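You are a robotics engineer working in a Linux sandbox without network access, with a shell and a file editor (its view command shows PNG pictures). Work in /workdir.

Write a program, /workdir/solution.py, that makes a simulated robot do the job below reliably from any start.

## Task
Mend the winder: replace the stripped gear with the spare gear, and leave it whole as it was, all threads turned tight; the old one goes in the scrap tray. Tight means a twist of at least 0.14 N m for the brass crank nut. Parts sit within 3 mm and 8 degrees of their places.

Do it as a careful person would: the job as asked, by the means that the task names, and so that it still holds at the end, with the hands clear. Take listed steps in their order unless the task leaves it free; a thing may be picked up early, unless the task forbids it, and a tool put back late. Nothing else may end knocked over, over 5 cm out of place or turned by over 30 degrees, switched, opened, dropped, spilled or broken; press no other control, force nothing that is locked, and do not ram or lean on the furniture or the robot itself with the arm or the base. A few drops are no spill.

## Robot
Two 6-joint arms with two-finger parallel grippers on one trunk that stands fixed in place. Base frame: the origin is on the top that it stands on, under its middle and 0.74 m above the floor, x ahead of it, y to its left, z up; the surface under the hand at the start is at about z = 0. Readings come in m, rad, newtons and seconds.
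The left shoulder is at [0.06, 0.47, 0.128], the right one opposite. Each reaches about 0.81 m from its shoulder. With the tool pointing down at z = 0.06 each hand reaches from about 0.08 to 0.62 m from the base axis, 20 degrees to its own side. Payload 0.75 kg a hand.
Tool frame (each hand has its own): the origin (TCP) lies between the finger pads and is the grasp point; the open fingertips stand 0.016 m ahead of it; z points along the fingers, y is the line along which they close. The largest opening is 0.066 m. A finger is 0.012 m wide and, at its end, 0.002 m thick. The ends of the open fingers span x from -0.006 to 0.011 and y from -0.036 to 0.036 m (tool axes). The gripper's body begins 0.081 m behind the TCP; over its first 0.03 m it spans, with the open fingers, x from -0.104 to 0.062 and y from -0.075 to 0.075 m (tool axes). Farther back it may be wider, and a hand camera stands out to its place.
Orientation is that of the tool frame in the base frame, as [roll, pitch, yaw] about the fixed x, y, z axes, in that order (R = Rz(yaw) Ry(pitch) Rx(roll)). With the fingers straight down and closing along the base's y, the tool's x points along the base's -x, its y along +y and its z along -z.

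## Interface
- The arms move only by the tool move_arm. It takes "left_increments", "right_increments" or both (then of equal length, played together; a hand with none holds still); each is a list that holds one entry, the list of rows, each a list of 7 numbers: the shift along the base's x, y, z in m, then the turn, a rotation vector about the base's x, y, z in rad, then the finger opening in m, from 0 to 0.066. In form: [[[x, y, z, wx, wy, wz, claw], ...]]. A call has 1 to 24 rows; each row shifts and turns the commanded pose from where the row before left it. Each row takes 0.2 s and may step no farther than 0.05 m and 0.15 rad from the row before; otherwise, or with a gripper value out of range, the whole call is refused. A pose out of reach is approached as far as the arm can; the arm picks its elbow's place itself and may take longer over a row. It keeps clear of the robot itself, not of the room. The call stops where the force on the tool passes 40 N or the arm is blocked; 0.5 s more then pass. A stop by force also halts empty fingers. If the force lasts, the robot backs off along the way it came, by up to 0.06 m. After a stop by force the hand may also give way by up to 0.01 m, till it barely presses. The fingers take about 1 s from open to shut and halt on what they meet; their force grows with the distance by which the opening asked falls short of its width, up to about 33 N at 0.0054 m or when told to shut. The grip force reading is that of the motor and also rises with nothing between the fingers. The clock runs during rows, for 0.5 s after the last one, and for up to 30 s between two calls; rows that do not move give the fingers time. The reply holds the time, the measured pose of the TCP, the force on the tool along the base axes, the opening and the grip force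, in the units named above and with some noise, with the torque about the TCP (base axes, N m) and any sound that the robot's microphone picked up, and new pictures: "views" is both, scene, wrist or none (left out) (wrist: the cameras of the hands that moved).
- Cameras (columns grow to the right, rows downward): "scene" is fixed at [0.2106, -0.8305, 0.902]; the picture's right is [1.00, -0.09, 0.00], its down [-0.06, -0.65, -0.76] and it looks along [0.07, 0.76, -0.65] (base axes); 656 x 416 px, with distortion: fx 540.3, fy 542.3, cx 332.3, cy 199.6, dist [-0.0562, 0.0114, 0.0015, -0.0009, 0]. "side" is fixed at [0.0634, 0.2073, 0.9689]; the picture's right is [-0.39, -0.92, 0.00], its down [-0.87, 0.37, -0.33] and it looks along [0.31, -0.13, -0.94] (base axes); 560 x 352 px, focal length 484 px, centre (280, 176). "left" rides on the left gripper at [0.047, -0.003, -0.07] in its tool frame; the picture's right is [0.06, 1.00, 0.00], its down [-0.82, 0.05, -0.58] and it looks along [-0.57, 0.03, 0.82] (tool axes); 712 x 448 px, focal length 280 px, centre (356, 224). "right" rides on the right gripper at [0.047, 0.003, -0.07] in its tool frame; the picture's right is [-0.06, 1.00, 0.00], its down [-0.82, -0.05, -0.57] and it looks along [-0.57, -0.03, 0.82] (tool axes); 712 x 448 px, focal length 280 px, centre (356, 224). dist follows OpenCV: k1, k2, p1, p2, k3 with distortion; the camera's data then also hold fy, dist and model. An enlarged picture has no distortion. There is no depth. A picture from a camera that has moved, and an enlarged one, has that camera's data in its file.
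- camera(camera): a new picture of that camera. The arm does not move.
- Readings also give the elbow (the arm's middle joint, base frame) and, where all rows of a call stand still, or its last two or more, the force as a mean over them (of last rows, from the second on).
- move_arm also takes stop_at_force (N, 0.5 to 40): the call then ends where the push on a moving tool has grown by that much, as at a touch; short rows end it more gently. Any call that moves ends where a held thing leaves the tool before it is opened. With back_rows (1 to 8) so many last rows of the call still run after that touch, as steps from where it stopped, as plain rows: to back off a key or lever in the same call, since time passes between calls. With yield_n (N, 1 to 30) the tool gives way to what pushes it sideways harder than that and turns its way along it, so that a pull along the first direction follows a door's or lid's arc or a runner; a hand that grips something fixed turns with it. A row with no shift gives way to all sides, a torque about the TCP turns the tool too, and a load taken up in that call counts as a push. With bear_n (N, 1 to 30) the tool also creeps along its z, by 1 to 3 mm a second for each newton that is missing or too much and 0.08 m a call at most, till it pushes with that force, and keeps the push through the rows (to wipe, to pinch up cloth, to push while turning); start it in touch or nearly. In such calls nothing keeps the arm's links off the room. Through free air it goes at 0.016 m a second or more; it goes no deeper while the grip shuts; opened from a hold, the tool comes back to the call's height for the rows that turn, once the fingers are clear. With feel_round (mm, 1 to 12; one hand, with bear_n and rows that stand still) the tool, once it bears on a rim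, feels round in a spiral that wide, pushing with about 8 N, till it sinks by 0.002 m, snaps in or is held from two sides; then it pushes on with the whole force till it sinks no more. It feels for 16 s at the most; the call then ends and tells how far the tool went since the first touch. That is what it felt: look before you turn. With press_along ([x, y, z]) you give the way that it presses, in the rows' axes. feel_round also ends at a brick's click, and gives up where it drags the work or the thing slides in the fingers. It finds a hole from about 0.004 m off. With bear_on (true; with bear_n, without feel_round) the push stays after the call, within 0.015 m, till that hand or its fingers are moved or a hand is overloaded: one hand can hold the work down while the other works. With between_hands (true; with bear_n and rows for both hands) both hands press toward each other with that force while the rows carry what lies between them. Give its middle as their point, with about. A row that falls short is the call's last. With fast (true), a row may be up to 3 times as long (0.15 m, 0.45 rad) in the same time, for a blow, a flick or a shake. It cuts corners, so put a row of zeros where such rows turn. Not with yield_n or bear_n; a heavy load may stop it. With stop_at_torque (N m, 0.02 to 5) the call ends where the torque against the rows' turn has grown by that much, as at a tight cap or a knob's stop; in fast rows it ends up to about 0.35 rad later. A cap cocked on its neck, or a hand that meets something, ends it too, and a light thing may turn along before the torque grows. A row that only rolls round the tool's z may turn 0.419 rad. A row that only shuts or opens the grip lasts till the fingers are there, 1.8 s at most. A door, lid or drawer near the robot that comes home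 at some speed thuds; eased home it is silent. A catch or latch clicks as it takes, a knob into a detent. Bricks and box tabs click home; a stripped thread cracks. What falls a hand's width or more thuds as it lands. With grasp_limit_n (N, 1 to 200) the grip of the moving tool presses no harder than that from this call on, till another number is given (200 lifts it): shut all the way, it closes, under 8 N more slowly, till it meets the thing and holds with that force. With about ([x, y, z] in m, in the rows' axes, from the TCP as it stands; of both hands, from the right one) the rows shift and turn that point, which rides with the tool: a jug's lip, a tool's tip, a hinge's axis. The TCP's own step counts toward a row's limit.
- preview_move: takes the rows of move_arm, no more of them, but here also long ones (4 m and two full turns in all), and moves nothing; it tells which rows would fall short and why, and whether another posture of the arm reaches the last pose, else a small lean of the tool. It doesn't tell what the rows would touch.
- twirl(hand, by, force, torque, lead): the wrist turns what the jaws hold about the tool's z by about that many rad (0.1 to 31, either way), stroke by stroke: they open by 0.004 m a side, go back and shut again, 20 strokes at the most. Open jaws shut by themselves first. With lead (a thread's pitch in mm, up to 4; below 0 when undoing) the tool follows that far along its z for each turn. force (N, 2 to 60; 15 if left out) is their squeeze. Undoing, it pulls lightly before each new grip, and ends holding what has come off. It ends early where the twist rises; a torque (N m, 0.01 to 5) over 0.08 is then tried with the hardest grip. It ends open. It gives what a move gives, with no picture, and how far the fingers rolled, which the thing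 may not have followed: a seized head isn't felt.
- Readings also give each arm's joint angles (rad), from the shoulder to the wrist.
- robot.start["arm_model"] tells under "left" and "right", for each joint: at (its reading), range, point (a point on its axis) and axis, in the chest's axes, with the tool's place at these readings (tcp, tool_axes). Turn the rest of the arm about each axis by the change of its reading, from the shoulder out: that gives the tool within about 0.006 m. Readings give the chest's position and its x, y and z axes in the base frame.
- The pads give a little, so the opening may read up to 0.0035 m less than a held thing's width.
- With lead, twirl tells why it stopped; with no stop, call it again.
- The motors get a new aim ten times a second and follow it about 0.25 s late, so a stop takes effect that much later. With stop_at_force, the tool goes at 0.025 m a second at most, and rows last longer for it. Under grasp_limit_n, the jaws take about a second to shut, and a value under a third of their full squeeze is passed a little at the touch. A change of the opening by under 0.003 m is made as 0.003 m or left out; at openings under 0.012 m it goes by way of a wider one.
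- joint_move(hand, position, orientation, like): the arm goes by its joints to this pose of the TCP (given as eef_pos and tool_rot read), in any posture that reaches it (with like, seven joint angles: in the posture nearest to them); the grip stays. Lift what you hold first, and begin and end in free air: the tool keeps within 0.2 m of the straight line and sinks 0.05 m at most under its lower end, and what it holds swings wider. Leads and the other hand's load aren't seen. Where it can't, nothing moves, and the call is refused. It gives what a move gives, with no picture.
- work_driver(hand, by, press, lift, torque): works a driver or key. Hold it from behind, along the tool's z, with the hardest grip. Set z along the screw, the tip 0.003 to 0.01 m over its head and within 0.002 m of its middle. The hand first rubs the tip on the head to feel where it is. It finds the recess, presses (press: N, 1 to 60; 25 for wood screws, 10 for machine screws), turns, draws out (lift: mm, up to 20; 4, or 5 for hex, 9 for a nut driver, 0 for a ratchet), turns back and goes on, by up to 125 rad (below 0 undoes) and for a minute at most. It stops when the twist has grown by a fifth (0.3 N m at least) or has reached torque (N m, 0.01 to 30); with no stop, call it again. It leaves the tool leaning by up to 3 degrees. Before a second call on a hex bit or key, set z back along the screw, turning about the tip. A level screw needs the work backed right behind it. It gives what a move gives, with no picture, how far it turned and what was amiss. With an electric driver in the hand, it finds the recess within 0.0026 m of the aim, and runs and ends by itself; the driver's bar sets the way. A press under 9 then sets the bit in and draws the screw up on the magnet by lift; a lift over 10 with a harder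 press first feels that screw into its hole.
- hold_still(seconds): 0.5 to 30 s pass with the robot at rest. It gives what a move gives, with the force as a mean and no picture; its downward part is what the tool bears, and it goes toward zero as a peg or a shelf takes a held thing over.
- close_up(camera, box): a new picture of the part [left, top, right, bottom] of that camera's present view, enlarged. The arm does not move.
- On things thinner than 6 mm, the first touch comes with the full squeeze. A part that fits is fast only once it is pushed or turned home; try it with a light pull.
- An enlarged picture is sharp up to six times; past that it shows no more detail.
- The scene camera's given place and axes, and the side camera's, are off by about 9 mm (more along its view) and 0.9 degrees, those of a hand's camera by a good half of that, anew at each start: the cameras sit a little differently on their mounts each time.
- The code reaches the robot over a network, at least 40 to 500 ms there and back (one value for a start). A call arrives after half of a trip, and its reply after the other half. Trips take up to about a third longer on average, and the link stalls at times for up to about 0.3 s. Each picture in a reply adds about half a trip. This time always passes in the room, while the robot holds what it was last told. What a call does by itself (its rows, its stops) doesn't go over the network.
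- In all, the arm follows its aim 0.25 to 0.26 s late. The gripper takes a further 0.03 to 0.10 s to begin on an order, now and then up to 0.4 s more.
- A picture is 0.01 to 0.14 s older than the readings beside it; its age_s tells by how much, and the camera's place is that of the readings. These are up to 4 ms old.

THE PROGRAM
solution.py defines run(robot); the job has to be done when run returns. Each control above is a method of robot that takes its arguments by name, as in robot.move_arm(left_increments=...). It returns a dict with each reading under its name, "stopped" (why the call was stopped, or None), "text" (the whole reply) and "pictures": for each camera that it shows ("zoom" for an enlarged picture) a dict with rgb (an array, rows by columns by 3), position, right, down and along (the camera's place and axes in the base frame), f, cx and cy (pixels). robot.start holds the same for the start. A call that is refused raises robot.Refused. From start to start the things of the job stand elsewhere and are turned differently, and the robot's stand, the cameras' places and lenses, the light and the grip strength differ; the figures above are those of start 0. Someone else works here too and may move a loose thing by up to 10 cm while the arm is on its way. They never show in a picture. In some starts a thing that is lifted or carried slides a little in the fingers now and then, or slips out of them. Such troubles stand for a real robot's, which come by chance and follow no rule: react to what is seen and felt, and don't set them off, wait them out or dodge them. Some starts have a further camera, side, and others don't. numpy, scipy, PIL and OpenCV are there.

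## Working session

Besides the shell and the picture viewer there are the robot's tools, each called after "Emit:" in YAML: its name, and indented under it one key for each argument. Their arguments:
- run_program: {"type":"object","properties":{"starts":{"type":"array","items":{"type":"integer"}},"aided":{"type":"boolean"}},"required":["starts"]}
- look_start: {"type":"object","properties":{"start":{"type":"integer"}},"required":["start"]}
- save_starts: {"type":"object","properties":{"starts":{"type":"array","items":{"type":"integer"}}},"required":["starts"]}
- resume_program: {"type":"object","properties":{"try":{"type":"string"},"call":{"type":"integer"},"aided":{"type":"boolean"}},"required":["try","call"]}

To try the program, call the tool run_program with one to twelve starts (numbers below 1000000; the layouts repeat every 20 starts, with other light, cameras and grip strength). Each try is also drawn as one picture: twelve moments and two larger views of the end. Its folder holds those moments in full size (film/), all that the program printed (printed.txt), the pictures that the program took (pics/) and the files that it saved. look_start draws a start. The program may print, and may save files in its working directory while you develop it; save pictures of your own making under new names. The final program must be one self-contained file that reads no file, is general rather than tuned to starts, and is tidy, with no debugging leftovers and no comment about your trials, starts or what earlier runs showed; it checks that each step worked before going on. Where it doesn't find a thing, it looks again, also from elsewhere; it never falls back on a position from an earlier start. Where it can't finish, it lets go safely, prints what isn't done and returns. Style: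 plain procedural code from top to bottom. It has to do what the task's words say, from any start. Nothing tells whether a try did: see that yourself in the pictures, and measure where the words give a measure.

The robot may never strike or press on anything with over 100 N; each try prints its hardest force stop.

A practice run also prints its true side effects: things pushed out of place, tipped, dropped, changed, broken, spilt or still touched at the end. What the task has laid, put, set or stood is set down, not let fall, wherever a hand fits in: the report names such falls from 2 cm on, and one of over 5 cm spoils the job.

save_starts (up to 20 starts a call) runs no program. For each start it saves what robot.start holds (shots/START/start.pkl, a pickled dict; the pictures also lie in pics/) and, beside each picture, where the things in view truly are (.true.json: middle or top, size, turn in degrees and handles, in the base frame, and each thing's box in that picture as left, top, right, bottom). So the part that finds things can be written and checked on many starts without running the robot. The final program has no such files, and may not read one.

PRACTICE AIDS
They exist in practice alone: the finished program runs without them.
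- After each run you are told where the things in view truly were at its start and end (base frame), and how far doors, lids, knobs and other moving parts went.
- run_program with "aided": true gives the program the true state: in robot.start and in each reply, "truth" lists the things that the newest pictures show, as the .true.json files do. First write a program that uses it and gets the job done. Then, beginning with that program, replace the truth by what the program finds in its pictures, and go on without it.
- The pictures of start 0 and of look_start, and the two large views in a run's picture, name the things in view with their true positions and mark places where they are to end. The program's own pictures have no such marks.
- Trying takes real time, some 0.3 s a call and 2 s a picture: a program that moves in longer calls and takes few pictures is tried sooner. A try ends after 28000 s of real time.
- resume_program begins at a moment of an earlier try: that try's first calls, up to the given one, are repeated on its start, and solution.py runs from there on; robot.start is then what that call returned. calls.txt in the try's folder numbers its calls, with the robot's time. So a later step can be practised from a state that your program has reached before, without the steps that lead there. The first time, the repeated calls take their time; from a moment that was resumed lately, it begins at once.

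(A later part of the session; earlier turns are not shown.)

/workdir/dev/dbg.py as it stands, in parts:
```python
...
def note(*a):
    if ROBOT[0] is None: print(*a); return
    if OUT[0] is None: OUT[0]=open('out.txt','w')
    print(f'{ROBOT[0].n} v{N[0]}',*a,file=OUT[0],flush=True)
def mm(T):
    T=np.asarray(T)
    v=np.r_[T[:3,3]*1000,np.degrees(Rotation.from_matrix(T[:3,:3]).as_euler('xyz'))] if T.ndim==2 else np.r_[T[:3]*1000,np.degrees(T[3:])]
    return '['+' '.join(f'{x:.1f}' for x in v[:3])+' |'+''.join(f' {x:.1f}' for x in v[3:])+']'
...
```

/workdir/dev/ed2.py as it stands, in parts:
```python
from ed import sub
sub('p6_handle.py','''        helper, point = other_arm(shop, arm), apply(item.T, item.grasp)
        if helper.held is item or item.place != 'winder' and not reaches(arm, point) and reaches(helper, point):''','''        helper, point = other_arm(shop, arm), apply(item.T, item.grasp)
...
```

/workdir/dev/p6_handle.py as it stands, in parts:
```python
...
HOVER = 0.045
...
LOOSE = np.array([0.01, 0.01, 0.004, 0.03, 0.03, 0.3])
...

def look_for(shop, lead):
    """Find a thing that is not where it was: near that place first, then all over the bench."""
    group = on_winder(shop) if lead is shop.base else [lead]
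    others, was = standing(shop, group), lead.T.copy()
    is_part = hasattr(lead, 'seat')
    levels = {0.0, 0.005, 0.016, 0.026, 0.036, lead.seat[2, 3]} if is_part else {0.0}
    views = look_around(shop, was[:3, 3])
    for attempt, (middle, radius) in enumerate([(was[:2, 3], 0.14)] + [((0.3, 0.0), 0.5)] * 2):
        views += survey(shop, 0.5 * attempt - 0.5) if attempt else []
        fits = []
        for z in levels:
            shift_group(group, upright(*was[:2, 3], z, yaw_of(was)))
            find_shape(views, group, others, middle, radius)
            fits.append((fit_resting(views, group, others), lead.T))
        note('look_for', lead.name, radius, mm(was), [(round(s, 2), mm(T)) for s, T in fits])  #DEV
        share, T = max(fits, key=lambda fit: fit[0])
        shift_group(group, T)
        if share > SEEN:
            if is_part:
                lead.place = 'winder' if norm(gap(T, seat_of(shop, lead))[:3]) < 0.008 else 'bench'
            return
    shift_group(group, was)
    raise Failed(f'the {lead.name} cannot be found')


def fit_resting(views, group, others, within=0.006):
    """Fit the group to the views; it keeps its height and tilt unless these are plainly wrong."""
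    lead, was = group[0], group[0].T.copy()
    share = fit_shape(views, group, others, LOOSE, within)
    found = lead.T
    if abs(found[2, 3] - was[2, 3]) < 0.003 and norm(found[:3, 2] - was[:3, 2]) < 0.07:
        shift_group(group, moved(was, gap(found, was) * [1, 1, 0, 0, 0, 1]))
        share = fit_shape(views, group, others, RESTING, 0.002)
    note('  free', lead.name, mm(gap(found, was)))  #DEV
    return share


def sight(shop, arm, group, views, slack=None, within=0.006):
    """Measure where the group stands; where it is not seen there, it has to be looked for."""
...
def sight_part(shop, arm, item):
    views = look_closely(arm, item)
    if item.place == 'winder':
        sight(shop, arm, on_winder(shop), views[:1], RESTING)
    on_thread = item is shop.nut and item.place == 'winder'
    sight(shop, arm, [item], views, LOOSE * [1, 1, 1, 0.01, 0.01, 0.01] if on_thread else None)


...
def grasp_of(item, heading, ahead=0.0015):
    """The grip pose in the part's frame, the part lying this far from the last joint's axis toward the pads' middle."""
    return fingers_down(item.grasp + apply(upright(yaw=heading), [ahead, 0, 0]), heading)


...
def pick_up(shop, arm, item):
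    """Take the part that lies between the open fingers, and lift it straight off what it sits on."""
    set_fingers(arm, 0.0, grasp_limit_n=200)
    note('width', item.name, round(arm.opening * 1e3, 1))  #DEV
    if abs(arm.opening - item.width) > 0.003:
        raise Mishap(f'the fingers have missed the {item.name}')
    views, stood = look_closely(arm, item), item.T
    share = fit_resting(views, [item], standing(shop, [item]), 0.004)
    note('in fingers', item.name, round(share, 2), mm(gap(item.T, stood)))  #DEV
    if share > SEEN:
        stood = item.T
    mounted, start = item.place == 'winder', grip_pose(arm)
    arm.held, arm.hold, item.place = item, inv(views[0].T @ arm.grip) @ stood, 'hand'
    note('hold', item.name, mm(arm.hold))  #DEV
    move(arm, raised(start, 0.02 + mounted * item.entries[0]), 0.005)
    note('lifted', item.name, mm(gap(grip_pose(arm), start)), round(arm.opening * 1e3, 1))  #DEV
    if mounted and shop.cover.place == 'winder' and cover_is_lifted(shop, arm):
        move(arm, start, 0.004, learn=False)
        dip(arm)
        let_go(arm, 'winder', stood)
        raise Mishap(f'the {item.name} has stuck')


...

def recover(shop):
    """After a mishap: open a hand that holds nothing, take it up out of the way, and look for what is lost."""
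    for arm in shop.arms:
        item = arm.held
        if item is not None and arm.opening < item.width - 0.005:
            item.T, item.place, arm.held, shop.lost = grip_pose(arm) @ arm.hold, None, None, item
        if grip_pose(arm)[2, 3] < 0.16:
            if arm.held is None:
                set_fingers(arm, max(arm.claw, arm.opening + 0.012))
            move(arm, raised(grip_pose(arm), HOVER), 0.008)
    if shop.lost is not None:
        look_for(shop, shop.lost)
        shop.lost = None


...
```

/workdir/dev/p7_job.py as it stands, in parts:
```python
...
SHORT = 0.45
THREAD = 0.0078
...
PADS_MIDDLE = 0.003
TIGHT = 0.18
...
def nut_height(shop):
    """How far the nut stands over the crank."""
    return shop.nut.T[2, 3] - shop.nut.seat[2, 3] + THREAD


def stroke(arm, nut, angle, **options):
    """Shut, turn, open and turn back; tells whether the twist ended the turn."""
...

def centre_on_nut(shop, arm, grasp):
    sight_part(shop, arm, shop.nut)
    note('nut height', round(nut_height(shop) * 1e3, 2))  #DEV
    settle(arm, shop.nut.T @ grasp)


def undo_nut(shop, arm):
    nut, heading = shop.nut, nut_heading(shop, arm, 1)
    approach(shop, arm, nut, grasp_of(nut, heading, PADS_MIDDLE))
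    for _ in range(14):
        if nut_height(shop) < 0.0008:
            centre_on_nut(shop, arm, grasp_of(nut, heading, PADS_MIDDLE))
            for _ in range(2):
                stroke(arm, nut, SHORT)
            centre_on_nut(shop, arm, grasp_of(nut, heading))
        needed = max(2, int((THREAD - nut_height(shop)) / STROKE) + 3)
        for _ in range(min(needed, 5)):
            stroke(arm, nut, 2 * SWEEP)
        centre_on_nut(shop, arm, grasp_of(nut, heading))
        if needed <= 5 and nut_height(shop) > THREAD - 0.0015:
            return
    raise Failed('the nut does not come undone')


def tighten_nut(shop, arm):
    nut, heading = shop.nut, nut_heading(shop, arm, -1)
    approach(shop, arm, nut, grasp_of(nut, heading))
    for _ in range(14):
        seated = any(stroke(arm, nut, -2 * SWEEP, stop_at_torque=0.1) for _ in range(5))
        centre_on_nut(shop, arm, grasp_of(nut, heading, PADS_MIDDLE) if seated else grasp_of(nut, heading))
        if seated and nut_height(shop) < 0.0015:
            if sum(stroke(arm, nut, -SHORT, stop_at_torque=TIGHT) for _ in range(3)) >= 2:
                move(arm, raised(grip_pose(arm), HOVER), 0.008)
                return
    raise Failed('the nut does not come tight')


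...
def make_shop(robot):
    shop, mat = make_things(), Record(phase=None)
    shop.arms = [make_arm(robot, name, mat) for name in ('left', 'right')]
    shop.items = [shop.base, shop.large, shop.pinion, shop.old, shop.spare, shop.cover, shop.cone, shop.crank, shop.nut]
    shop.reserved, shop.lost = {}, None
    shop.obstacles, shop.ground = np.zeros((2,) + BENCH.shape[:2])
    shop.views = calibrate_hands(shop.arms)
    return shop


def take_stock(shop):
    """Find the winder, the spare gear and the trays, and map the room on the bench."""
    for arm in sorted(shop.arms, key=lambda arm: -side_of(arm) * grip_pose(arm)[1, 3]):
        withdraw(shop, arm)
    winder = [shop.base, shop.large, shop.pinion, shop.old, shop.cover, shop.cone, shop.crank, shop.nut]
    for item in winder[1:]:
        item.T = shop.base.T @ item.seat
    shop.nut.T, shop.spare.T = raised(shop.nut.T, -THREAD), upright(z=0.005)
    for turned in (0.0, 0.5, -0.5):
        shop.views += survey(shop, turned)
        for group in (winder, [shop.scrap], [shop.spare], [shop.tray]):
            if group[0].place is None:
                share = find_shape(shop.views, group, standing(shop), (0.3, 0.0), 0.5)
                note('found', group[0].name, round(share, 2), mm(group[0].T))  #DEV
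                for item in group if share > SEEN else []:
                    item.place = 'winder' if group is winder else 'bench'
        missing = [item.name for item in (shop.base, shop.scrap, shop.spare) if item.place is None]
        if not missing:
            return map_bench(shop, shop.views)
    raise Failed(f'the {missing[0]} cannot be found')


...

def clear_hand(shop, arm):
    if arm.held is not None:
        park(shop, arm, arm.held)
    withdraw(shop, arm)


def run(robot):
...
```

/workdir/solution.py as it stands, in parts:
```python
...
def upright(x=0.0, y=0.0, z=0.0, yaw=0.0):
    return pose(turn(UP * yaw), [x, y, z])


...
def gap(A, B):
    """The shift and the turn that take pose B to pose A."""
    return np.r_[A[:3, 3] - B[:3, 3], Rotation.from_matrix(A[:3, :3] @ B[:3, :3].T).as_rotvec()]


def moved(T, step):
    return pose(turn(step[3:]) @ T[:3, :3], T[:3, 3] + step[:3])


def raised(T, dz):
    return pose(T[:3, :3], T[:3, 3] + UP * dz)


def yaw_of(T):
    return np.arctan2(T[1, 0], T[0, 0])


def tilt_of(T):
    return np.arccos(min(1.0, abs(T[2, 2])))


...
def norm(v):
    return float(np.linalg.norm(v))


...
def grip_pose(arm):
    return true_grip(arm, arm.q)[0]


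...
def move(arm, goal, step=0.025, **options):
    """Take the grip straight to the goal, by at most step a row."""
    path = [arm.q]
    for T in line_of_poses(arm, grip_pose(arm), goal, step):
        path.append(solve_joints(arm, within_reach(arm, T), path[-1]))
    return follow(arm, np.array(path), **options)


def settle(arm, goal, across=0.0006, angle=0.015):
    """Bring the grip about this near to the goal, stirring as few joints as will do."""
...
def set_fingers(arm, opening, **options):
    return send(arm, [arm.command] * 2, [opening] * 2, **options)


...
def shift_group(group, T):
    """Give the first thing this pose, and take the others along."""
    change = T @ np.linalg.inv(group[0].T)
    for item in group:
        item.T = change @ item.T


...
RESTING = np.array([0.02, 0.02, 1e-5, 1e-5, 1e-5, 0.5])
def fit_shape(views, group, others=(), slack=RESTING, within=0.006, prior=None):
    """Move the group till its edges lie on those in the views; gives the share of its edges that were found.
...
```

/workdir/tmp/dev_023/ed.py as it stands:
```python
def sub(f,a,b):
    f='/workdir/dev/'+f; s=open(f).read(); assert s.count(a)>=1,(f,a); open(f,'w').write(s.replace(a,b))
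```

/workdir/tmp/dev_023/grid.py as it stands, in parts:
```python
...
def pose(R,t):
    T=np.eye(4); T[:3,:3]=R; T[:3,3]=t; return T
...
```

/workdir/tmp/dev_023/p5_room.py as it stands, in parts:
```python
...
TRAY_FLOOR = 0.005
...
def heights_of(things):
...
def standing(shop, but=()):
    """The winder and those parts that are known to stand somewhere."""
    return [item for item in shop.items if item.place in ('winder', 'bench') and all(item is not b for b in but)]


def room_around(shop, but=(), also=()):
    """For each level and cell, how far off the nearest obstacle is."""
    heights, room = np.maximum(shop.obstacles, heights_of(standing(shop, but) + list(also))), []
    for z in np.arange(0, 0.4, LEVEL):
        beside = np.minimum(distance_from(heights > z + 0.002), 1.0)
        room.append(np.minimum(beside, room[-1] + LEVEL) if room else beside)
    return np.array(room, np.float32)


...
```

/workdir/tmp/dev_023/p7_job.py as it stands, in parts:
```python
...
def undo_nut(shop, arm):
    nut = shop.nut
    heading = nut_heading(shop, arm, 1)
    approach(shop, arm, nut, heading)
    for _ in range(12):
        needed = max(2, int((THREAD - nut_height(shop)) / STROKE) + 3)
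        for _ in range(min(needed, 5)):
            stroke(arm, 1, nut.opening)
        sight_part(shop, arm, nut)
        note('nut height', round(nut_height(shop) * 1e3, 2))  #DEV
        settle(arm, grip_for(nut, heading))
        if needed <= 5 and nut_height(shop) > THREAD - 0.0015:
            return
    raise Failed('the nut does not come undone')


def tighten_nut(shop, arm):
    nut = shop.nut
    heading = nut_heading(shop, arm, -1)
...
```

```bash
cd /workdir/dev; cat > ed3.py <<'EOF'
from ed import sub
sub('p6_handle.py','''def fit_resting(views, group, others, within=0.006):
    """Fit the group to the views; it keeps its height and tilt unless these are plainly wrong."""
    lead, was = group[0], group[0].T.copy()
    share = fit_shape(views, group, others, LOOSE, within)
    found = lead.T
    if abs(found[2, 3] - was[2, 3]) < 0.003 and norm(found[:3, 2] - was[:3, 2]) < 0.07:
        shift_group(group, moved(was, gap(found, was) * [1, 1, 0, 0, 0, 1]))
        share = fit_shape(views, group, others, RESTING, 0.002)
    note('  free', lead.name, mm(gap(found, was)))  #DEV
    return share


''','')
sub('p6_handle.py','''def look_for(shop, lead):''','''def levels_of(item):
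    """The heights at which a thing can stand: on the mat, in a tray, on the winder or on its seat."""
    return {0.0, 0.005, 0.016, 0.026, 0.036, item.seat[2, 3]} if hasattr(item, 'seat') else {0.0}


def fit_resting(views, group, others, within=0.006):
    """Fit the group to the views; it is taken to stand upright on a known level unless that is plainly wrong."""
    lead = group[0]
    share = fit_shape(views, group, others, LOOSE, within)
    level = min(levels_of(lead), key=lambda z: abs(z - lead.T[2, 3]))
    note('  free', lead.name, round(share, 2), mm(lead.T))  #DEV
    if abs(level - lead.T[2, 3]) < 0.003 and tilt_of(lead.T) < 0.07:
        shift_group(group, upright(*lead.T[:2, 3], level, yaw_of(lead.T)))
        share = fit_shape(views, group, others, RESTING, 0.002)
    return share


def look_for(shop, lead):''')
sub('p6_handle.py','''    is_part = hasattr(lead, 'seat')
    levels = {0.0, 0.005, 0.016, 0.026, 0.036, lead.seat[2, 3]} if is_part else {0.0}
''','')
sub('p6_handle.py','for z in levels:','for z in levels_of(lead):')
sub('p6_handle.py','if is_part:',"if hasattr(lead, 'seat'):")
sub('p6_handle.py',', grasp_limit_n=200','')
sub('p7_job.py',', grasp_limit_n=200','')
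sub('p6_handle.py','''def recover(shop):
    """After a mishap: open a hand that holds nothing, take it up out of the way, and look for what is lost."""
    for arm in shop.arms:
        item = arm.held
        if item is not None and arm.opening < item.width - 0.005:
            item.T, item.place, arm.held, shop.lost = grip_pose(arm) @ arm.hold, None, None, item
        if grip_pose(arm)[2, 3] < 0.16:
            if arm.held is None:
                set_fingers(arm, max(arm.claw, arm.opening + 0.012))
            move(arm, raised(grip_pose(arm), HOVER), 0.008)
    if shop.lost''','''def back_off(shop, arm):
    """Open a hand that holds nothing, and take it up out of the way."""
    item = arm.held
    if item is not None and arm.opening < item.width - 0.005:
        item.T, item.place, arm.held, shop.lost = grip_pose(arm) @ arm.hold, None, None, item
    if grip_pose(arm)[2, 3] < 0.16:
        if arm.held is None:
            set_fingers(arm, max(arm.claw, arm.opening + 0.012))
        move(arm, raised(grip_pose(arm), HOVER), 0.008)


def recover(shop):
    for arm in shop.arms:
        back_off(shop, arm)
    if shop.lost''')
sub('p7_job.py','''def clear_hand(shop, arm):
''','''def clear_hand(shop, arm):
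    back_off(shop, arm)
''')
sub('p7_job.py','''            if sum(stroke(arm, nut, -SHORT, stop_at_torque=TIGHT) for _ in range(3)) >= 2:
                move(arm, raised(grip_pose(arm), HOVER), 0.008)
                return
''','''            settle(arm, nut.T @ grasp_of(nut, heading, PADS_MIDDLE))
            if sum(stroke(arm, nut, -SHORT, stop_at_torque=TIGHT) for _ in range(3)) >= 2:
                return
        settle(arm, nut.T @ grasp_of(nut, heading))
''')
sub('p7_job.py','''        centre_on_nut(shop, arm, grasp_of(nut, heading, PADS_MIDDLE) if seated else grasp_of(nut, heading))
''','''        sight_part(shop, arm, nut)
        note('nut height', round(nut_height(shop) * 1e3, 2))  #DEV
''')
sub('p7_job.py','''def centre_on_nut(shop, arm, grasp):
    sight_part(shop, arm, shop.nut)
    note('nut height', round(nut_height(shop) * 1e3, 2))  #DEV
    settle(arm, shop.nut.T @ grasp)


''','')
sub('p7_job.py','''    for _ in range(14):
        if nut_height(shop) < 0.0008:
            centre_on_nut(shop, arm, grasp_of(nut, heading, PADS_MIDDLE))
            for _ in range(2):
                stroke(arm, nut, SHORT)
            centre_on_nut(shop, arm, grasp_of(nut, heading))
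        needed''','''    sight_part(shop, arm, nut)
    first = nut_height(shop)
    for _ in range(14):
        if nut_height(shop) < first + 0.0007:
            settle(arm, nut.T @ grasp_of(nut, heading, PADS_MIDDLE))
            for _ in range(2):
                stroke(arm, nut, SHORT)
            sight_part(shop, arm, nut)
            settle(arm, nut.T @ grasp_of(nut, heading))
        needed''')
sub('p7_job.py','''        centre_on_nut(shop, arm, grasp_of(nut, heading))
''','''        sight_part(shop, arm, nut)
        note('nut height', round(nut_height(shop) * 1e3, 2))  #DEV
        settle(arm, nut.T @ grasp_of(nut, heading))
''')
sub('p7_job.py','''    shop.reserved, shop.lost = {}, None
''','''    for item in shop.items[1:]:
        item.T = item.seat.copy()
    shop.nut.T, shop.spare.T = raised(shop.nut.seat, -THREAD), upright(z=TRAY_FLOOR)
    shop.reserved, shop.lost = {}, None
''')
sub('p7_job.py','''    winder = [shop.base, shop.large, shop.pinion, shop.old, shop.cover, shop.cone, shop.crank, shop.nut]
    for item in winder[1:]:
        item.T = shop.base.T @ item.seat
    shop.nut.T, shop.spare.T = raised(shop.nut.T, -THREAD), upright(z=0.005)
''','''    winder = [item for item in shop.items if item is not shop.spare]
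''')
sub('p5_room.py','''    heights, room = np.maximum(shop.obstacles, heights_of(standing(shop, but) + list(also))), []''',
'''    things = standing(shop, but) + list(also) + [shop.scrap] * (shop.scrap.place is not None)
    heights, room = np.maximum(shop.obstacles, heights_of(things)), []''')
EOF
python3 ed3.py; python3 build.py dev; cat > lint.py <<'EOF'
"""undefined / unused global names in solution.py"""
import ast,builtins,sys,symtable
src=open('/workdir/solution.py').read(); top=symtable.symtable(src,'s','exec')
defined={s.get_name() for s in top.get_symbols() if s.is_assigned() or s.is_imported() or s.is_namespace()}; used=set()
def walk(t):
    for s in t.get_symbols():
        if s.is_referenced() and (s.is_global() or t is top): used.add(s.get_name())
        if t is not top and t.get_type()=='function' and s.is_local() and not s.is_referenced() and s.get_name()!='_' and not s.get_name().startswith('.') and not any(s.get_name() in [x.get_name() for x in c.get_symbols()] for c in t.get_children()): print('unused local',t.get_name(),s.get_name())
    for c in t.get_children(): walk(c)
walk(top)
print('undefined',used-defined-set(dir(builtins))); print('unused',defined-used); print('long',[i+1 for i,l in enumerate(src.splitlines()) if len(l)>125 and '#DEV' not in l])
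EOF
python3 lint.py
```

```text
1607 lines
unused local sample image
unused local sample flat
unused local grid_search ok
unused local fit_grip outline
unused local calibrate_hands share
unused local cast camera
unused local outline_of corners
unused local fit_shape others
unused local standing but
unused local hand_points opening
unused local easiest_turn spot
unused local make_shop robot
unused local make_shop mat
undefined set()
unused {'restore', 'on_level'}
long [744, 889, 1352, 1573]
```

Emit:
run_program:
  starts: [4,5,6,8,9,11,12,15]

```text
start 4: the program ran to its end; ended at 399 s after 229 calls; force stops 0; side effects: none; picture: runs/025_start4/film.png
truly, at the start (base frame, m): wool winder base middle [0.381, 0.091, 0.05], turned -102.0 degrees; large black gear middle [0.371, 0.042, 0.042], turned -102.0 degrees; spare gear middle [0.209, -0.1, 0.013], turned -65.0 degrees; red gear cover middle [0.378, 0.077, 0.033], turned -102.0 degrees; white winding cone middle [0.391, 0.133, 0.097], turned -102.0 degrees; red crank middle [0.368, 0.026, 0.071], turned -102.0 degrees; brass crank nut middle [0.371, 0.042, 0.076], turned -102.0 degrees; winder scrap top [0.43, -0.132, 0.004], turned -89.0 degrees; scrap tray middle [0.43, -0.132, 0.013], turned -89.0 degrees; yellow spares tray middle [0.209, -0.1, 0.007], turned -65.0 degrees; blue tray middle [0.336, 0.365, 0.007], turned -90.0 degrees; wool winder leaflet middle [0.601, 0.078, 0.133], turned -89.0 degrees; yellow t-shirt middle [0.3, -0.429, 0.04], its own corners (two of the hem, then the upper outer ends) [[0.287, -0.46, 0.012], [0.297, -0.402, 0.007], [0.271, -0.344, 0.006], [0.354, -0.48, 0.006]], the middle of its top edge [0.304, -0.387, 0.051], 17% lying open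; cream sewing basket middle [0.402, -0.422, 0.028], turned -90.0 degrees; yellow corner tile middle [0.01, 0.11, 0.012], turned -91.0 degrees; red point tile middle [0.01, 0.31, 0.012], turned 131.0 degrees
truly, at the end (base frame, m): wool winder base middle [0.379, 0.091, 0.05], turned -104.0 degrees; large black gear middle [0.367, 0.042, 0.042], turned -104.0 degrees; spare gear middle [0.209, -0.1, 0.013], turned -65.0 degrees; red gear cover middle [0.375, 0.077, 0.033], turned -104.0 degrees; white winding cone middle [0.389, 0.133, 0.097], turned -104.0 degrees; red crank middle [0.352, -0.049, 0.012], turned -74.0 degrees; brass crank nut middle [0.11, 0.16, 0.007], turned 139.0 degrees; winder scrap top [0.43, -0.132, 0.004], turned -89.0 degrees; yellow t-shirt middle [0.3, -0.429, 0.04], its own corners (two of the hem, then the upper outer ends) [[0.287, -0.46, 0.012], [0.297, -0.402, 0.007], [0.271, -0.344, 0.006], [0.354, -0.48, 0.006]], the middle of its top edge [0.304, -0.387, 0.051], 17% lying open; blue tray middle [0.336, 0.365, 0.007], turned -90.0 degrees; cream sewing basket middle [0.402, -0.422, 0.028], turned -90.0 degrees; pink t-shirt middle [0.503, -0.425, 0.037], its own corners (two of the hem, then the upper outer ends) [[0.459, -0.425, 0.006], [0.504, -0.438, 0.006], [0.554, -0.502, 0.006], [0.496, -0.322, 0.009]], the middle of its top edge [0.553, -0.396, 0.007], 20% lying open; red point tile middle [0.01, 0.31, 0.012], turned 131.0 degrees; yellow spares tray middle [0.209, -0.1, 0.007], turned -65.0 degrees; scrap tray middle [0.43, -0.132, 0.013], turned -89.0 degrees
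the left arm was stopped: stopped in row 11 (left hand): the held thing left the tool; the commanded pose is now the measured one; trying again
Stopping, because the crank cannot be found. Not done: take the crank off, take the cone off, take the cover off, put the stripped gear in the scrap tray, fit the spare gear, fit the cover, fit the cone, fit the crank, fit the nut, tighten the nut.

start 5: the program ran to its end; ended at 1057 s after 705 calls; force stops 0; side effects: none; picture: runs/025_start5/film.png
truly, at the start (base frame, m): wool winder base middle [0.192, 0.092, 0.05], turned -100.0 degrees; large black gear middle [0.183, 0.042, 0.042], turned -100.0 degrees; spare gear middle [0.213, -0.122, 0.013], turned -90.0 degrees; red gear cover middle [0.189, 0.078, 0.033], turned -100.0 degrees; white winding cone middle [0.199, 0.135, 0.097], turned -100.0 degrees; red crank middle [0.18, 0.027, 0.071], turned -100.0 degrees; brass crank nut middle [0.183, 0.042, 0.076], turned -100.0 degrees; winder scrap top [0.412, -0.123, 0.004], turned -81.0 degrees; blue tray middle [0.322, 0.426, 0.007], turned -94.0 degrees; yellow spares tray middle [0.213, -0.122, 0.007], turned -90.0 degrees; scrap tray middle [0.412, -0.123, 0.013], turned -81.0 degrees; wool winder leaflet middle [0.606, 0.118, 0.133], turned -90.0 degrees; yellow corner tile middle [0.01, 0.11, 0.012], turned -91.0 degrees; red point tile middle [0.01, 0.31, 0.012], turned 131.0 degrees
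truly, at the end (base frame, m): wool winder base middle [0.191, 0.092, 0.05], turned -100.0 degrees; large black gear middle [0.181, 0.043, 0.042], turned -101.0 degrees; spare gear middle [0.192, 0.1, 0.024], turned -40.0 degrees; red gear cover middle [0.188, 0.078, 0.033], turned -100.0 degrees; white winding cone middle [0.199, 0.135, 0.097], turned -99.0 degrees; red crank middle [0.178, 0.027, 0.071], turned -102.0 degrees; brass crank nut middle [0.182, 0.043, 0.076], turned 99.0 degrees; stripped gear middle [0.412, -0.123, 0.012], turned 25.0 degrees; winder scrap top [0.412, -0.123, 0.004], turned -81.0 degrees; yellow t-shirt middle [0.3, -0.43, 0.04], its own corners (two of the hem, then the upper outer ends) [[0.287, -0.46, 0.012], [0.296, -0.402, 0.007], [0.271, -0.344, 0.006], [0.354, -0.48, 0.006]], the middle of its top edge [0.304, -0.387, 0.051], 17% lying open; blue tray middle [0.322, 0.426, 0.007], turned -94.0 degrees; cream sewing basket middle [0.402, -0.422, 0.028], turned -90.0 degrees; pink t-shirt middle [0.503, -0.425, 0.037], its own corners (two of the hem, then the upper outer ends) [[0.459, -0.426, 0.006], [0.504, -0.439, 0.006], [0.553, -0.503, 0.006], [0.495, -0.322, 0.009]], the middle of its top edge [0.553, -0.396, 0.007], 20% lying open; red point tile middle [0.01, 0.31, 0.012], turned 131.0 degrees; yellow spares tray middle [0.213, -0.122, 0.007], turned -90.0 degrees; scrap tray middle [0.412, -0.123, 0.013], turned -81.0 degrees
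the left arm was stopped: stopped in row 4 (left hand): the held thing left the tool; the commanded pose is now the measured one; trying again
the fingers have missed the stripped gear; trying again
the fingers have missed the stripped gear; trying again
the fingers have missed the stripped gear; trying again
the fingers have missed the stripped gear; trying again
the right arm was stopped: stopped in row 2 (right hand): the held thing left the tool; the commanded pose is now the measured one; trying again
the spare gear is not on its seat; trying again
The winder is mended, and the stripped gear is in the scrap tray.

start 6: the program ran to its end; ended at 618 s after 386 calls; force stops 0; side effects: none; picture: runs/025_start6/film.png
truly, at the start (base frame, m): wool winder base middle [0.37, 0.087, 0.05], turned -131.0 degrees; large black gear middle [0.336, 0.05, 0.042], turned -131.0 degrees; spare gear middle [0.239, -0.129, 0.013], turned -72.0 degrees; red gear cover middle [0.36, 0.077, 0.033], turned -131.0 degrees; white winding cone middle [0.399, 0.12, 0.097], turned -131.0 degrees; red crank middle [0.326, 0.038, 0.071], turned -131.0 degrees; brass crank nut middle [0.337, 0.05, 0.076], turned -131.0 degrees; winder scrap top [0.425, -0.115, 0.004], turned -99.0 degrees; yellow spares tray middle [0.239, -0.129, 0.007], turned -72.0 degrees; wool winder leaflet middle [0.61, 0.13, 0.133], turned -90.0 degrees; scrap tray middle [0.425, -0.115, 0.013], turned -99.0 degrees; blue tray middle [0.326, 0.433, 0.007], turned -104.0 degrees; red point tile middle [0.01, 0.31, 0.012], turned 131.0 degrees; yellow corner tile middle [0.01, 0.11, 0.012], turned -91.0 degrees
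truly, at the end (base frame, m): wool winder base middle [0.369, 0.087, 0.05], turned -131.0 degrees; large black gear middle [0.336, 0.05, 0.042], turned -131.0 degrees; spindle pinion middle [0.398, 0.12, 0.041], turned -132.0 degrees; spare gear middle [0.141, 0.126, 0.008], turned 179.0 degrees; red gear cover middle [0.337, 0.443, 0.022], turned -180.0 degrees; white winding cone middle [0.245, 0.17, 0.045], turned 180.0 degrees; red crank middle [0.17, 0.02, 0.019], turned -90.0 degrees; brass crank nut middle [0.38, 0.336, 0.012], turned -146.0 degrees; stripped gear middle [0.425, -0.113, 0.012], turned -130.0 degrees; winder scrap top [0.425, -0.115, 0.004], turned -99.0 degrees; yellow t-shirt middle [0.3, -0.429, 0.04], its own corners (two of the hem, then the upper outer ends) [[0.287, -0.46, 0.012], [0.297, -0.402, 0.007], [0.271, -0.344, 0.006], [0.354, -0.48, 0.006]], the middle of its top edge [0.304, -0.387, 0.051], 17% lying open; blue tray middle [0.326, 0.433, 0.007], turned -104.0 degrees; cream sewing basket middle [0.402, -0.422, 0.028], turned -90.0 degrees; pink t-shirt middle [0.503, -0.425, 0.037], its own corners (two of the hem, then the upper outer ends) [[0.459, -0.425, 0.006], [0.504, -0.438, 0.006], [0.554, -0.502, 0.006], [0.496, -0.322, 0.009]], the middle of its top edge [0.553, -0.396, 0.007], 20% lying open; red point tile middle [0.01, 0.31, 0.012], turned 131.0 degrees; yellow spares tray middle [0.239, -0.129, 0.007], turned -72.0 degrees
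the left arm was stopped: stopped in row 2 (left hand): the held thing left the tool; the commanded pose is now the measured one; trying again
the spare gear is not where it was; trying again
the fingers have missed the spare gear; trying again
the spare gear is not where it was; trying again
the left arm was stopped: stopped in row 2 (left hand): the held thing left the tool; the commanded pose is now the measured one; trying again
the fingers have missed the spare gear; trying again
the left arm was stopped: stopped in row 4 (left hand): the held thing left the tool; the commanded pose is now the measured one; trying again
Stopping, because it has gone wrong too often. Not done: fit the spare gear, fit the cover, fit the cone, fit the crank, fit the nut, tighten the nut.

start 8: the program ran to its end; ended at 967 s after 578 calls; force stops 0; side effects: none; picture: runs/025_start8/film.png
truly, at the start (base frame, m): wool winder base middle [0.229, 0.139, 0.05], turned -114.0 degrees; large black gear middle [0.208, 0.093, 0.042], turned -114.0 degrees; spare gear middle [0.235, -0.072, 0.013], turned -100.0 degrees; red gear cover middle [0.223, 0.126, 0.033], turned -114.0 degrees; white winding cone middle [0.247, 0.179, 0.097], turned -114.0 degrees; red crank middle [0.202, 0.079, 0.071], turned -114.0 degrees; brass crank nut middle [0.208, 0.093, 0.076], turned -114.0 degrees; winder scrap top [0.417, -0.106, 0.004], turned -119.0 degrees; blue tray middle [0.344, 0.404, 0.007], turned -89.0 degrees; yellow t-shirt middle [0.3, -0.43, 0.04], its own corners (two of the hem, then the upper outer ends) [[0.287, -0.46, 0.012], [0.296, -0.402, 0.007], [0.271, -0.344, 0.006], [0.354, -0.48, 0.006]], the middle of its top edge [0.304, -0.387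, 0.051], 17% lying open; cream sewing basket middle [0.402, -0.422, 0.028], turned -90.0 degrees; pink t-shirt middle [0.503, -0.425, 0.037], its own corners (two of the hem, then the upper outer ends) [[0.459, -0.426, 0.006], [0.504, -0.439, 0.006], [0.553, -0.503, 0.006], [0.495, -0.322, 0.009]], the middle of its top edge [0.553, -0.396, 0.007], 20% lying open; wool winder leaflet middle [0.61, 0.13, 0.133], turned -90.0 degrees
truly, at the end (base frame, m): wool winder base middle [0.228, 0.139, 0.05], turned -115.0 degrees; large black gear middle [0.207, 0.093, 0.042], turned -115.0 degrees; spare gear middle [0.23, 0.146, 0.024], turned -35.0 degrees; red gear cover middle [0.222, 0.126, 0.033], turned -115.0 degrees; white winding cone middle [0.247, 0.178, 0.097], turned -115.0 degrees; red crank middle [0.2, 0.079, 0.071], turned -115.0 degrees; brass crank nut middle [0.207, 0.093, 0.076], turned -119.0 degrees; stripped gear middle [0.418, -0.104, 0.012], turned -59.0 degrees; winder scrap top [0.417, -0.106, 0.004], turned -119.0 degrees; yellow t-shirt middle [0.3, -0.43, 0.04], its own corners (two of the hem, then the upper outer ends) [[0.287, -0.46, 0.012], [0.296, -0.402, 0.007], [0.271, -0.344, 0.006], [0.354, -0.48, 0.006]], the middle of its top edge [0.304, -0.387, 0.051], 17% lying open; blue tray middle [0.344, 0.404, 0.007], turned -89.0 degrees; cream sewing basket middle [0.402, -0.422, 0.028], turned -90.0 degrees; pink t-shirt middle [0.503, -0.425, 0.037], its own corners (two of the hem, then the upper outer ends) [[0.459, -0.426, 0.006], [0.504, -0.439, 0.006], [0.553, -0.503, 0.006], [0.495, -0.322, 0.009]], the middle of its top edge [0.553, -0.396, 0.007], 20% lying open
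The winder is mended, and the stripped gear is in the scrap tray.

start 9: the program ran to its end; ended at 605 s after 365 calls; force stops 0; side effects: none; picture: runs/025_start9/film.png
truly, at the start (base frame, m): wool winder base middle [0.372, 0.129, 0.05], turned -78.0 degrees; large black gear middle [0.383, 0.08, 0.042], turned -78.0 degrees; spare gear middle [0.231, -0.1, 0.013], turned -128.0 degrees; red gear cover middle [0.375, 0.115, 0.033], turned -78.0 degrees; white winding cone middle [0.363, 0.172, 0.097], turned -78.0 degrees; red crank middle [0.386, 0.065, 0.071], turned -78.0 degrees; brass crank nut middle [0.383, 0.08, 0.076], turned -78.0 degrees; winder scrap top [0.423, -0.117, 0.004], turned -87.0 degrees; scrap tray middle [0.423, -0.117, 0.013], turned -87.0 degrees; yellow spares tray middle [0.231, -0.1, 0.007], turned -128.0 degrees; wool winder leaflet middle [0.595, 0.141, 0.133], turned -88.0 degrees; blue tray middle [0.312, 0.408, 0.007], turned -97.0 degrees; yellow corner tile middle [0.01, 0.11, 0.012], turned -91.0 degrees; yellow t-shirt middle [0.3, -0.429, 0.04], its own corners (two of the hem, then the upper outer ends) [[0.287, -0.46, 0.012], [0.297, -0.402, 0.007], [0.271, -0.344, 0.006], [0.354, -0.48, 0.006]], the middle of its top edge [0.304, -0.387, 0.051], 17% lying open; red point tile middle [0.01, 0.31, 0.012], turned 131.0 degrees; cream sewing basket middle [0.402, -0.422, 0.028], turned -90.0 degrees
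truly, at the end (base frame, m): wool winder base middle [0.37, 0.129, 0.05], turned -79.0 degrees; spare gear middle [0.094, 0.065, 0.008], turned 151.0 degrees; red gear cover middle [0.323, 0.38, 0.022], turned 180.0 degrees; white winding cone middle [0.218, 0.093, 0.045], turned -30.0 degrees; red crank middle [0.121, 0.201, 0.019], turned -120.0 degrees; brass crank nut middle [0.294, 0.486, 0.012], turned -137.0 degrees; stripped gear middle [0.424, -0.115, 0.012], turned -146.0 degrees; winder scrap top [0.423, -0.117, 0.004], turned -87.0 degrees; yellow t-shirt middle [0.3, -0.429, 0.04], its own corners (two of the hem, then the upper outer ends) [[0.287, -0.46, 0.012], [0.297, -0.402, 0.007], [0.271, -0.344, 0.006], [0.354, -0.48, 0.006]], the middle of its top edge [0.304, -0.387, 0.051], 17% lying open; blue tray middle [0.312, 0.408, 0.007], turned -97.0 degrees; cream sewing basket middle [0.402, -0.422, 0.028], turned -90.0 degrees; pink t-shirt middle [0.503, -0.425, 0.037], its own corners (two of the hem, then the upper outer ends) [[0.459, -0.425, 0.006], [0.504, -0.438, 0.006], [0.554, -0.502, 0.006], [0.496, -0.322, 0.009]], the middle of its top edge [0.553, -0.396, 0.007], 20% lying open; red point tile middle [0.01, 0.31, 0.012], turned 131.0 degrees; yellow spares tray middle [0.231, -0.1, 0.007], turned -128.0 degrees
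the fingers have missed the spare gear; trying again
the fingers have missed the spare gear; trying again
the fingers have missed the spare gear; trying again
the fingers have missed the spare gear; trying again
the fingers have missed the spare gear; trying again
the left arm was stopped: stopped in row 2 (left hand): the held thing left the tool; the commanded pose is now the measured one; trying again
the fingers have missed the spare gear; trying again
Stopping, because it has gone wrong too often. Not done: fit the spare gear, fit the cover, fit the cone, fit the crank, fit the nut, tighten the nut.

start 11: the program ran to its end; ended at 885 s after 583 calls; force stops 0; side effects: none; picture: runs/025_start11/film.png
truly, at the start (base frame, m): wool winder base middle [0.343, 0.083, 0.05], turned -93.0 degrees; large black gear middle [0.341, 0.033, 0.042], turned -93.0 degrees; spare gear middle [0.241, -0.125, 0.013], turned -107.0 degrees; red gear cover middle [0.343, 0.069, 0.033], turned -93.0 degrees; white winding cone middle [0.346, 0.126, 0.097], turned -93.0 degrees; red crank middle [0.34, 0.017, 0.071], turned -93.0 degrees; brass crank nut middle [0.341, 0.033, 0.076], turned -93.0 degrees; winder scrap top [0.429, -0.127, 0.004], turned -87.0 degrees; scrap tray middle [0.429, -0.127, 0.013], turned -87.0 degrees; yellow spares tray middle [0.241, -0.125, 0.007], turned -107.0 degrees; blue tray middle [0.317, 0.423, 0.007], turned -98.0 degrees; wool winder leaflet middle [0.609, 0.147, 0.133], turned -88.0 degrees; yellow t-shirt middle [0.3, -0.43, 0.04], its own corners (two of the hem, then the upper outer ends) [[0.287, -0.46, 0.012], [0.296, -0.402, 0.007], [0.271, -0.344, 0.006], [0.354, -0.48, 0.006]], the middle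 of its top edge [0.304, -0.387, 0.051], 17% lying open; cream sewing basket middle [0.402, -0.422, 0.028], turned -90.0 degrees; red point tile middle [0.01, 0.31, 0.012], turned 131.0 degrees; yellow corner tile middle [0.01, 0.11, 0.012], turned -91.0 degrees
truly, at the end (base frame, m): wool winder base middle [0.341, 0.081, 0.05], turned -94.0 degrees; large black gear middle [0.337, 0.031, 0.042], turned -93.0 degrees; spare gear middle [0.341, 0.089, 0.024], turned -141.0 degrees; red gear cover middle [0.341, 0.068, 0.033], turned -94.0 degrees; white winding cone middle [0.344, 0.124, 0.097], turned -95.0 degrees; red crank middle [0.336, 0.016, 0.071], turned -92.0 degrees; brass crank nut middle [0.338, 0.032, 0.076], turned -86.0 degrees; stripped gear middle [0.43, -0.13, 0.012], turned -117.0 degrees; winder scrap top [0.429, -0.127, 0.004], turned -87.0 degrees; yellow t-shirt middle [0.3, -0.43, 0.04], its own corners (two of the hem, then the upper outer ends) [[0.287, -0.46, 0.012], [0.296, -0.402, 0.007], [0.271, -0.344, 0.006], [0.354, -0.48, 0.006]], the middle of its top edge [0.304, -0.387, 0.051], 17% lying open; blue tray middle [0.317, 0.423, 0.007], turned -98.0 degrees; cream sewing basket middle [0.402, -0.422, 0.028], turned -90.0 degrees; pink t-shirt middle [0.503, -0.425, 0.037], its own corners (two of the hem, then the upper outer ends) [[0.459, -0.426, 0.006], [0.504, -0.439, 0.006], [0.553, -0.503, 0.006], [0.495, -0.322, 0.009]], the middle of its top edge [0.553, -0.396, 0.007], 20% lying open; red point tile middle [0.01, 0.31, 0.012], turned 131.0 degrees; yellow spares tray middle [0.241, -0.125, 0.007], turned -107.0 degrees
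the cover is not where it was; trying again
The winder is mended, and the stripped gear is in the scrap tray.

start 12: the program ran to its end; ended at 570 s after 327 calls; force stops 7, the hardest at 46 N; side effects: none; picture: runs/025_start12/film.png
truly, at the start (base frame, m): wool winder base middle [0.321, 0.104, 0.05], turned -96.0 degrees; large black gear middle [0.315, 0.054, 0.042], turned -96.0 degrees; spare gear middle [0.262, -0.132, 0.013], turned -98.0 degrees; red gear cover middle [0.319, 0.09, 0.033], turned -96.0 degrees; white winding cone middle [0.325, 0.147, 0.097], turned -96.0 degrees; red crank middle [0.313, 0.038, 0.071], turned -96.0 degrees; brass crank nut middle [0.315, 0.054, 0.076], turned -96.0 degrees; winder scrap top [0.405, -0.121, 0.004], turned -83.0 degrees; yellow spares tray middle [0.262, -0.132, 0.007], turned -98.0 degrees; scrap tray middle [0.405, -0.121, 0.013], turned -83.0 degrees; wool winder leaflet middle [0.61, 0.126, 0.133], turned -90.0 degrees; blue tray middle [0.329, 0.442, 0.007], turned -81.0 degrees; yellow corner tile middle [0.01, 0.11, 0.012], turned -91.0 degrees
truly, at the end (base frame, m): wool winder base middle [0.319, 0.103, 0.05], turned -97.0 degrees; large black gear middle [0.313, 0.054, 0.042], turned -98.0 degrees; spindle pinion middle [0.324, 0.147, 0.041], turned -98.0 degrees; spare gear middle [0.262, -0.132, 0.013], turned -98.0 degrees; red gear cover middle [0.319, 0.417, 0.022], turned 180.0 degrees; white winding cone middle [0.169, 0.131, 0.045], turned -30.0 degrees; red crank middle [0.136, 0.019, 0.019], turned -30.0 degrees; brass crank nut middle [0.394, 0.524, 0.012], turned -130.0 degrees; stripped gear middle [0.131, -0.065, 0.008], turned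 -89.0 degrees; winder scrap top [0.405, -0.121, 0.004], turned -83.0 degrees; yellow t-shirt middle [0.3, -0.43, 0.04], its own corners (two of the hem, then the upper outer ends) [[0.287, -0.46, 0.012], [0.296, -0.402, 0.007], [0.271, -0.344, 0.006], [0.354, -0.48, 0.006]], the middle of its top edge [0.304, -0.387, 0.051], 17% lying open; blue tray middle [0.329, 0.442, 0.007], turned -81.0 degrees; cream sewing basket middle [0.402, -0.422, 0.028], turned -90.0 degrees; pink t-shirt middle [0.503, -0.425, 0.037], its own corners (two of the hem, then the upper outer ends) [[0.459, -0.426, 0.006], [0.504, -0.439, 0.006], [0.553, -0.503, 0.006], [0.495, -0.322, 0.009]], the middle of its top edge [0.553, -0.396, 0.007], 20% lying open; yellow spares tray middle [0.262, -0.132, 0.007], turned -98.0 degrees; scrap tray middle [0.405, -0.121, 0.013], turned -83.0 degrees
the right arm was stopped: stopped in row 4 (right hand): the force on the tool passed its limit at 46 N (the readings are from after the stop); the commanded pose is now the measured one; trying again
the right arm was stopped: stopped in row 4 (right hand): the force on the tool passed its limit at 40 N (the readings are from after the stop); the commanded pose is now the measured one; trying again
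the right arm was stopped: stopped in row 4 (right hand): the force on the tool passed its limit at 40 N (the readings are from after the stop); the commanded pose is now the measured one; trying again
the right arm was stopped: stopped in row 4 (right hand): the force on the tool passed its limit at 40 N (the readings are from after the stop); the commanded pose is now the measured one; trying again
the right arm was stopped: stopped in row 4 (right hand): the force on the tool passed its limit at 44 N (the readings are from after the stop); the commanded pose is now the measured one; trying again
the right arm was stopped: stopped in row 4 (right hand): the force on the tool passed its limit at 40 N (the readings are from after the stop); the commanded pose is now the measured one; trying again
the right arm was stopped: stopped in row 4 (right hand): the force on the tool passed its limit at 40 N (the readings are from after the stop); the commanded pose is now the measured one; trying again
Stopping, because it has gone wrong too often. Not done: put the stripped gear in the scrap tray, fit the spare gear, fit the cover, fit the cone, fit the crank, fit the nut, tighten the nut.

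start 15: the program ran to its end; ended at 780 s after 538 calls; force stops 0; side effects: none; picture: runs/025_start15/film.png
truly, at the start (base frame, m): wool winder base middle [0.31, -0.099, 0.05], turned -137.0 degrees; large black gear middle [0.274, -0.133, 0.042], turned -137.0 degrees; spare gear middle [0.219, -0.315, 0.013], turned -92.0 degrees; red gear cover middle [0.3, -0.109, 0.033], turned -137.0 degrees; white winding cone middle [0.342, -0.069, 0.097], turned -137.0 degrees; red crank middle [0.262, -0.144, 0.071], turned -137.0 degrees; brass crank nut middle [0.274, -0.133, 0.076], turned -137.0 degrees; winder scrap top [0.443, -0.296, 0.004], turned -92.0 degrees; yellow spares tray middle [0.219, -0.315, 0.007], turned -92.0 degrees; scrap tray middle [0.443, -0.296, 0.013], turned -92.0 degrees; blue tray middle [0.312, 0.252, 0.007], turned -75.0 degrees
truly, at the end (base frame, m): wool winder base middle [0.309, -0.099, 0.05], turned -137.0 degrees; large black gear middle [0.272, -0.133, 0.042], turned -137.0 degrees; spare gear middle [0.314, -0.095, 0.024], turned -80.0 degrees; red gear cover middle [0.299, -0.109, 0.033], turned -138.0 degrees; white winding cone middle [0.342, -0.07, 0.097], turned -137.0 degrees; red crank middle [0.261, -0.144, 0.071], turned -138.0 degrees; brass crank nut middle [0.272, -0.133, 0.076], turned 135.0 degrees; stripped gear middle [0.442, -0.293, 0.012], turned -121.0 degrees; winder scrap top [0.443, -0.296, 0.004], turned -92.0 degrees; yellow t-shirt middle [0.301, -0.629, 0.04], its own corners (two of the hem, then the upper outer ends) [[0.287, -0.66, 0.012], [0.297, -0.602, 0.007], [0.271, -0.544, 0.006], [0.354, -0.68, 0.006]], the middle of its top edge [0.304, -0.587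, 0.051], 17% lying open; yellow spares tray middle [0.219, -0.315, 0.007], turned -92.0 degrees; blue tray middle [0.312, 0.252, 0.007], turned -75.0 degrees; cream sewing basket middle [0.402, -0.622, 0.028], turned -90.0 degrees; scrap tray middle [0.443, -0.296, 0.013], turned -92.0 degrees; pink t-shirt middle [0.503, -0.625, 0.037], its own corners (two of the hem, then the upper outer ends) [[0.459, -0.625, 0.006], [0.504, -0.638, 0.006], [0.554, -0.702, 0.006], [0.496, -0.522, 0.009]], the middle of its top edge [0.553, -0.596, 0.007], 20% lying open
the spare gear is not where it was; trying again
The winder is mended, and the stripped gear is in the scrap tray.
```

```bash
cd /workdir
cat > dev/lg.sh <<'EOF'
#!/bin/sh
# lg.sh RUN 'from-pattern' [n]
grep -v "  stroke\|  dip\|ODD\|sight winder" /workdir/runs/$1/out.txt | sed -n "/$2/,\$p" | head -${3:-60} | sed 's/| -\?0.0 -\?0.0 /|/g; s/ True//; s/the commanded pose.*//' | cut -c1-${4:-150}
EOF
chmod +x dev/lg.sh; dev/lg.sh 025_start9 '== fit the spare' 52; tail -1 runs/025_start5/out.txt
```

```text
267 v61 == fit the spare gear sim 442 wall 626
270 v63   free spare gear 0.89 [229.1 -95.4 7.2 | 0.0 0.2 0.0]
270 v63 sight spare gear 0.92 [228.4 -95.2 5.0 |0.0] d [0.0 -0.0 0.0 |0.0]
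272 v63   settled 0 [0.1 0.5 0.7 | -0.0 0.1 -0.1]
273 v63 width spare gear 16.5
275 v65   free spare gear 0.91 [229.0 -94.6 6.6 | 0.1 0.3 -0.0]
275 v65 in fingers spare gear 0.91 [-0.3 0.7 0.0 |-0.0]
275 v65 hold spare gear [1.4 0.1 11.9 | -180.0 0.0 0.0]
276 v65 lifted spare gear [-0.6 -1.1 18.9 | -0.1 0.0 -0.1] 16.5
281 v67 check_hold spare gear 0.95 0.92 [1.1 0.1 -1.7 | 0.2 -0.2 0.0]
282 v67 set_down spare gear [95.0 70.0 0.0 |-90.0] 3.6
283 v67  stands -0.1
292 v69   free spare gear 0.89 [94.3 71.2 2.9 | -0.0 0.1 -90.0]
292 v69 sight spare gear 0.87 [94.2 71.9 5.0 |-90.0] d [-0.1 1.1 5.0 |-0.0]
295 v69   settled 1 [-0.2 -0.4 -0.5 | -0.2 0.3 0.1]
296 v69 width spare gear 0.0
296 v69 MISHAP the fingers have missed the spare gear
301 v71   free spare gear 0.9 [93.2 71.5 3.5 | -0.1 0.0 -90.0]
301 v71 sight spare gear 0.85 [93.1 72.1 5.0 |-90.0] d [-1.1 0.2 0.0 |-0.0]
306 v71   settled 3 [-0.1 0.1 -0.4 | -0.1 -0.4 -0.2]
307 v71 width spare gear 0.0
307 v71 MISHAP the fingers have missed the spare gear
312 v73   free spare gear 0.9 [94.1 71.5 3.6 | -0.0 0.2 -90.0]
312 v73 sight spare gear 0.87 [94.0 72.0 5.0 |-90.0] d [0.8 -0.1 0.0 |-0.0]
317 v73   settled 3 [0.5 0.1 0.1 | 0.2 -0.2 0.2]
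318 v73 width spare gear 0.0
318 v73 MISHAP the fingers have missed the spare gear
323 v75   free spare gear 0.91 [94.1 71.4 3.4 |-90.0]
323 v75 sight spare gear 0.87 [94.0 72.0 5.0 |-90.0] d [-0.0 -0.0 -0.0 |-0.0]
326 v75   settled 1 [0.2 0.4 0.2 | -0.0 0.1 0.1]
327 v75 width spare gear 0.0
327 v75 MISHAP the fingers have missed the spare gear
332 v77   free spare gear 0.91 [94.2 71.4 3.3 | -0.0 0.1 -90.1]
332 v77 sight spare gear 0.85 [94.1 72.0 5.0 |-90.1] d [0.1 0.0 -0.0 |-0.0]
335 v77   settled 1 [0.4 -0.3 -0.2 | 0.1 -0.1 -0.1]
336 v77 width spare gear 0.0
336 v77 MISHAP the fingers have missed the spare gear
341 v79   free spare gear 0.91 [93.9 71.5 3.5 | -0.1 0.0 -90.1]
341 v79 sight spare gear 0.88 [93.8 72.0 5.0 |-90.1] d [-0.2 0.0 0.0 |-0.0]
347 v79   settled 4 [-0.0 -0.0 -1.0 | -0.1 -0.1 0.0]
348 v79 MISHAP the left arm was stopped: stopped in row 2 (left hand): the held thing left the tool; 
354 v81   free spare gear 0.9 [91.3 71.2 3.6 |-90.1]
354 v81 sight spare gear 0.87 [91.2 71.7 5.0 |-90.1] d [-2.6 -0.3 0.0 |-0.0]
360 v81   settled 4 [0.3 -0.6 0.2 | -0.2 -0.3 0.0]
361 v81 width spare gear 0.0
361 v81 MISHAP the fingers have missed the spare gear
361 v81 FAILED it has gone wrong too often Traceback (most recent call last):
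  File "solution.py", line 1592, in run
    persist(shop, *steps[0][1:])
    ~~~~~~~^^^^^^^^^^^^^^^^^^^^^
  File "solution.py", line 1404, in persist
    raise Failed('it has gone wrong too often')
705 v163 END sim 1057 wall 1479
```

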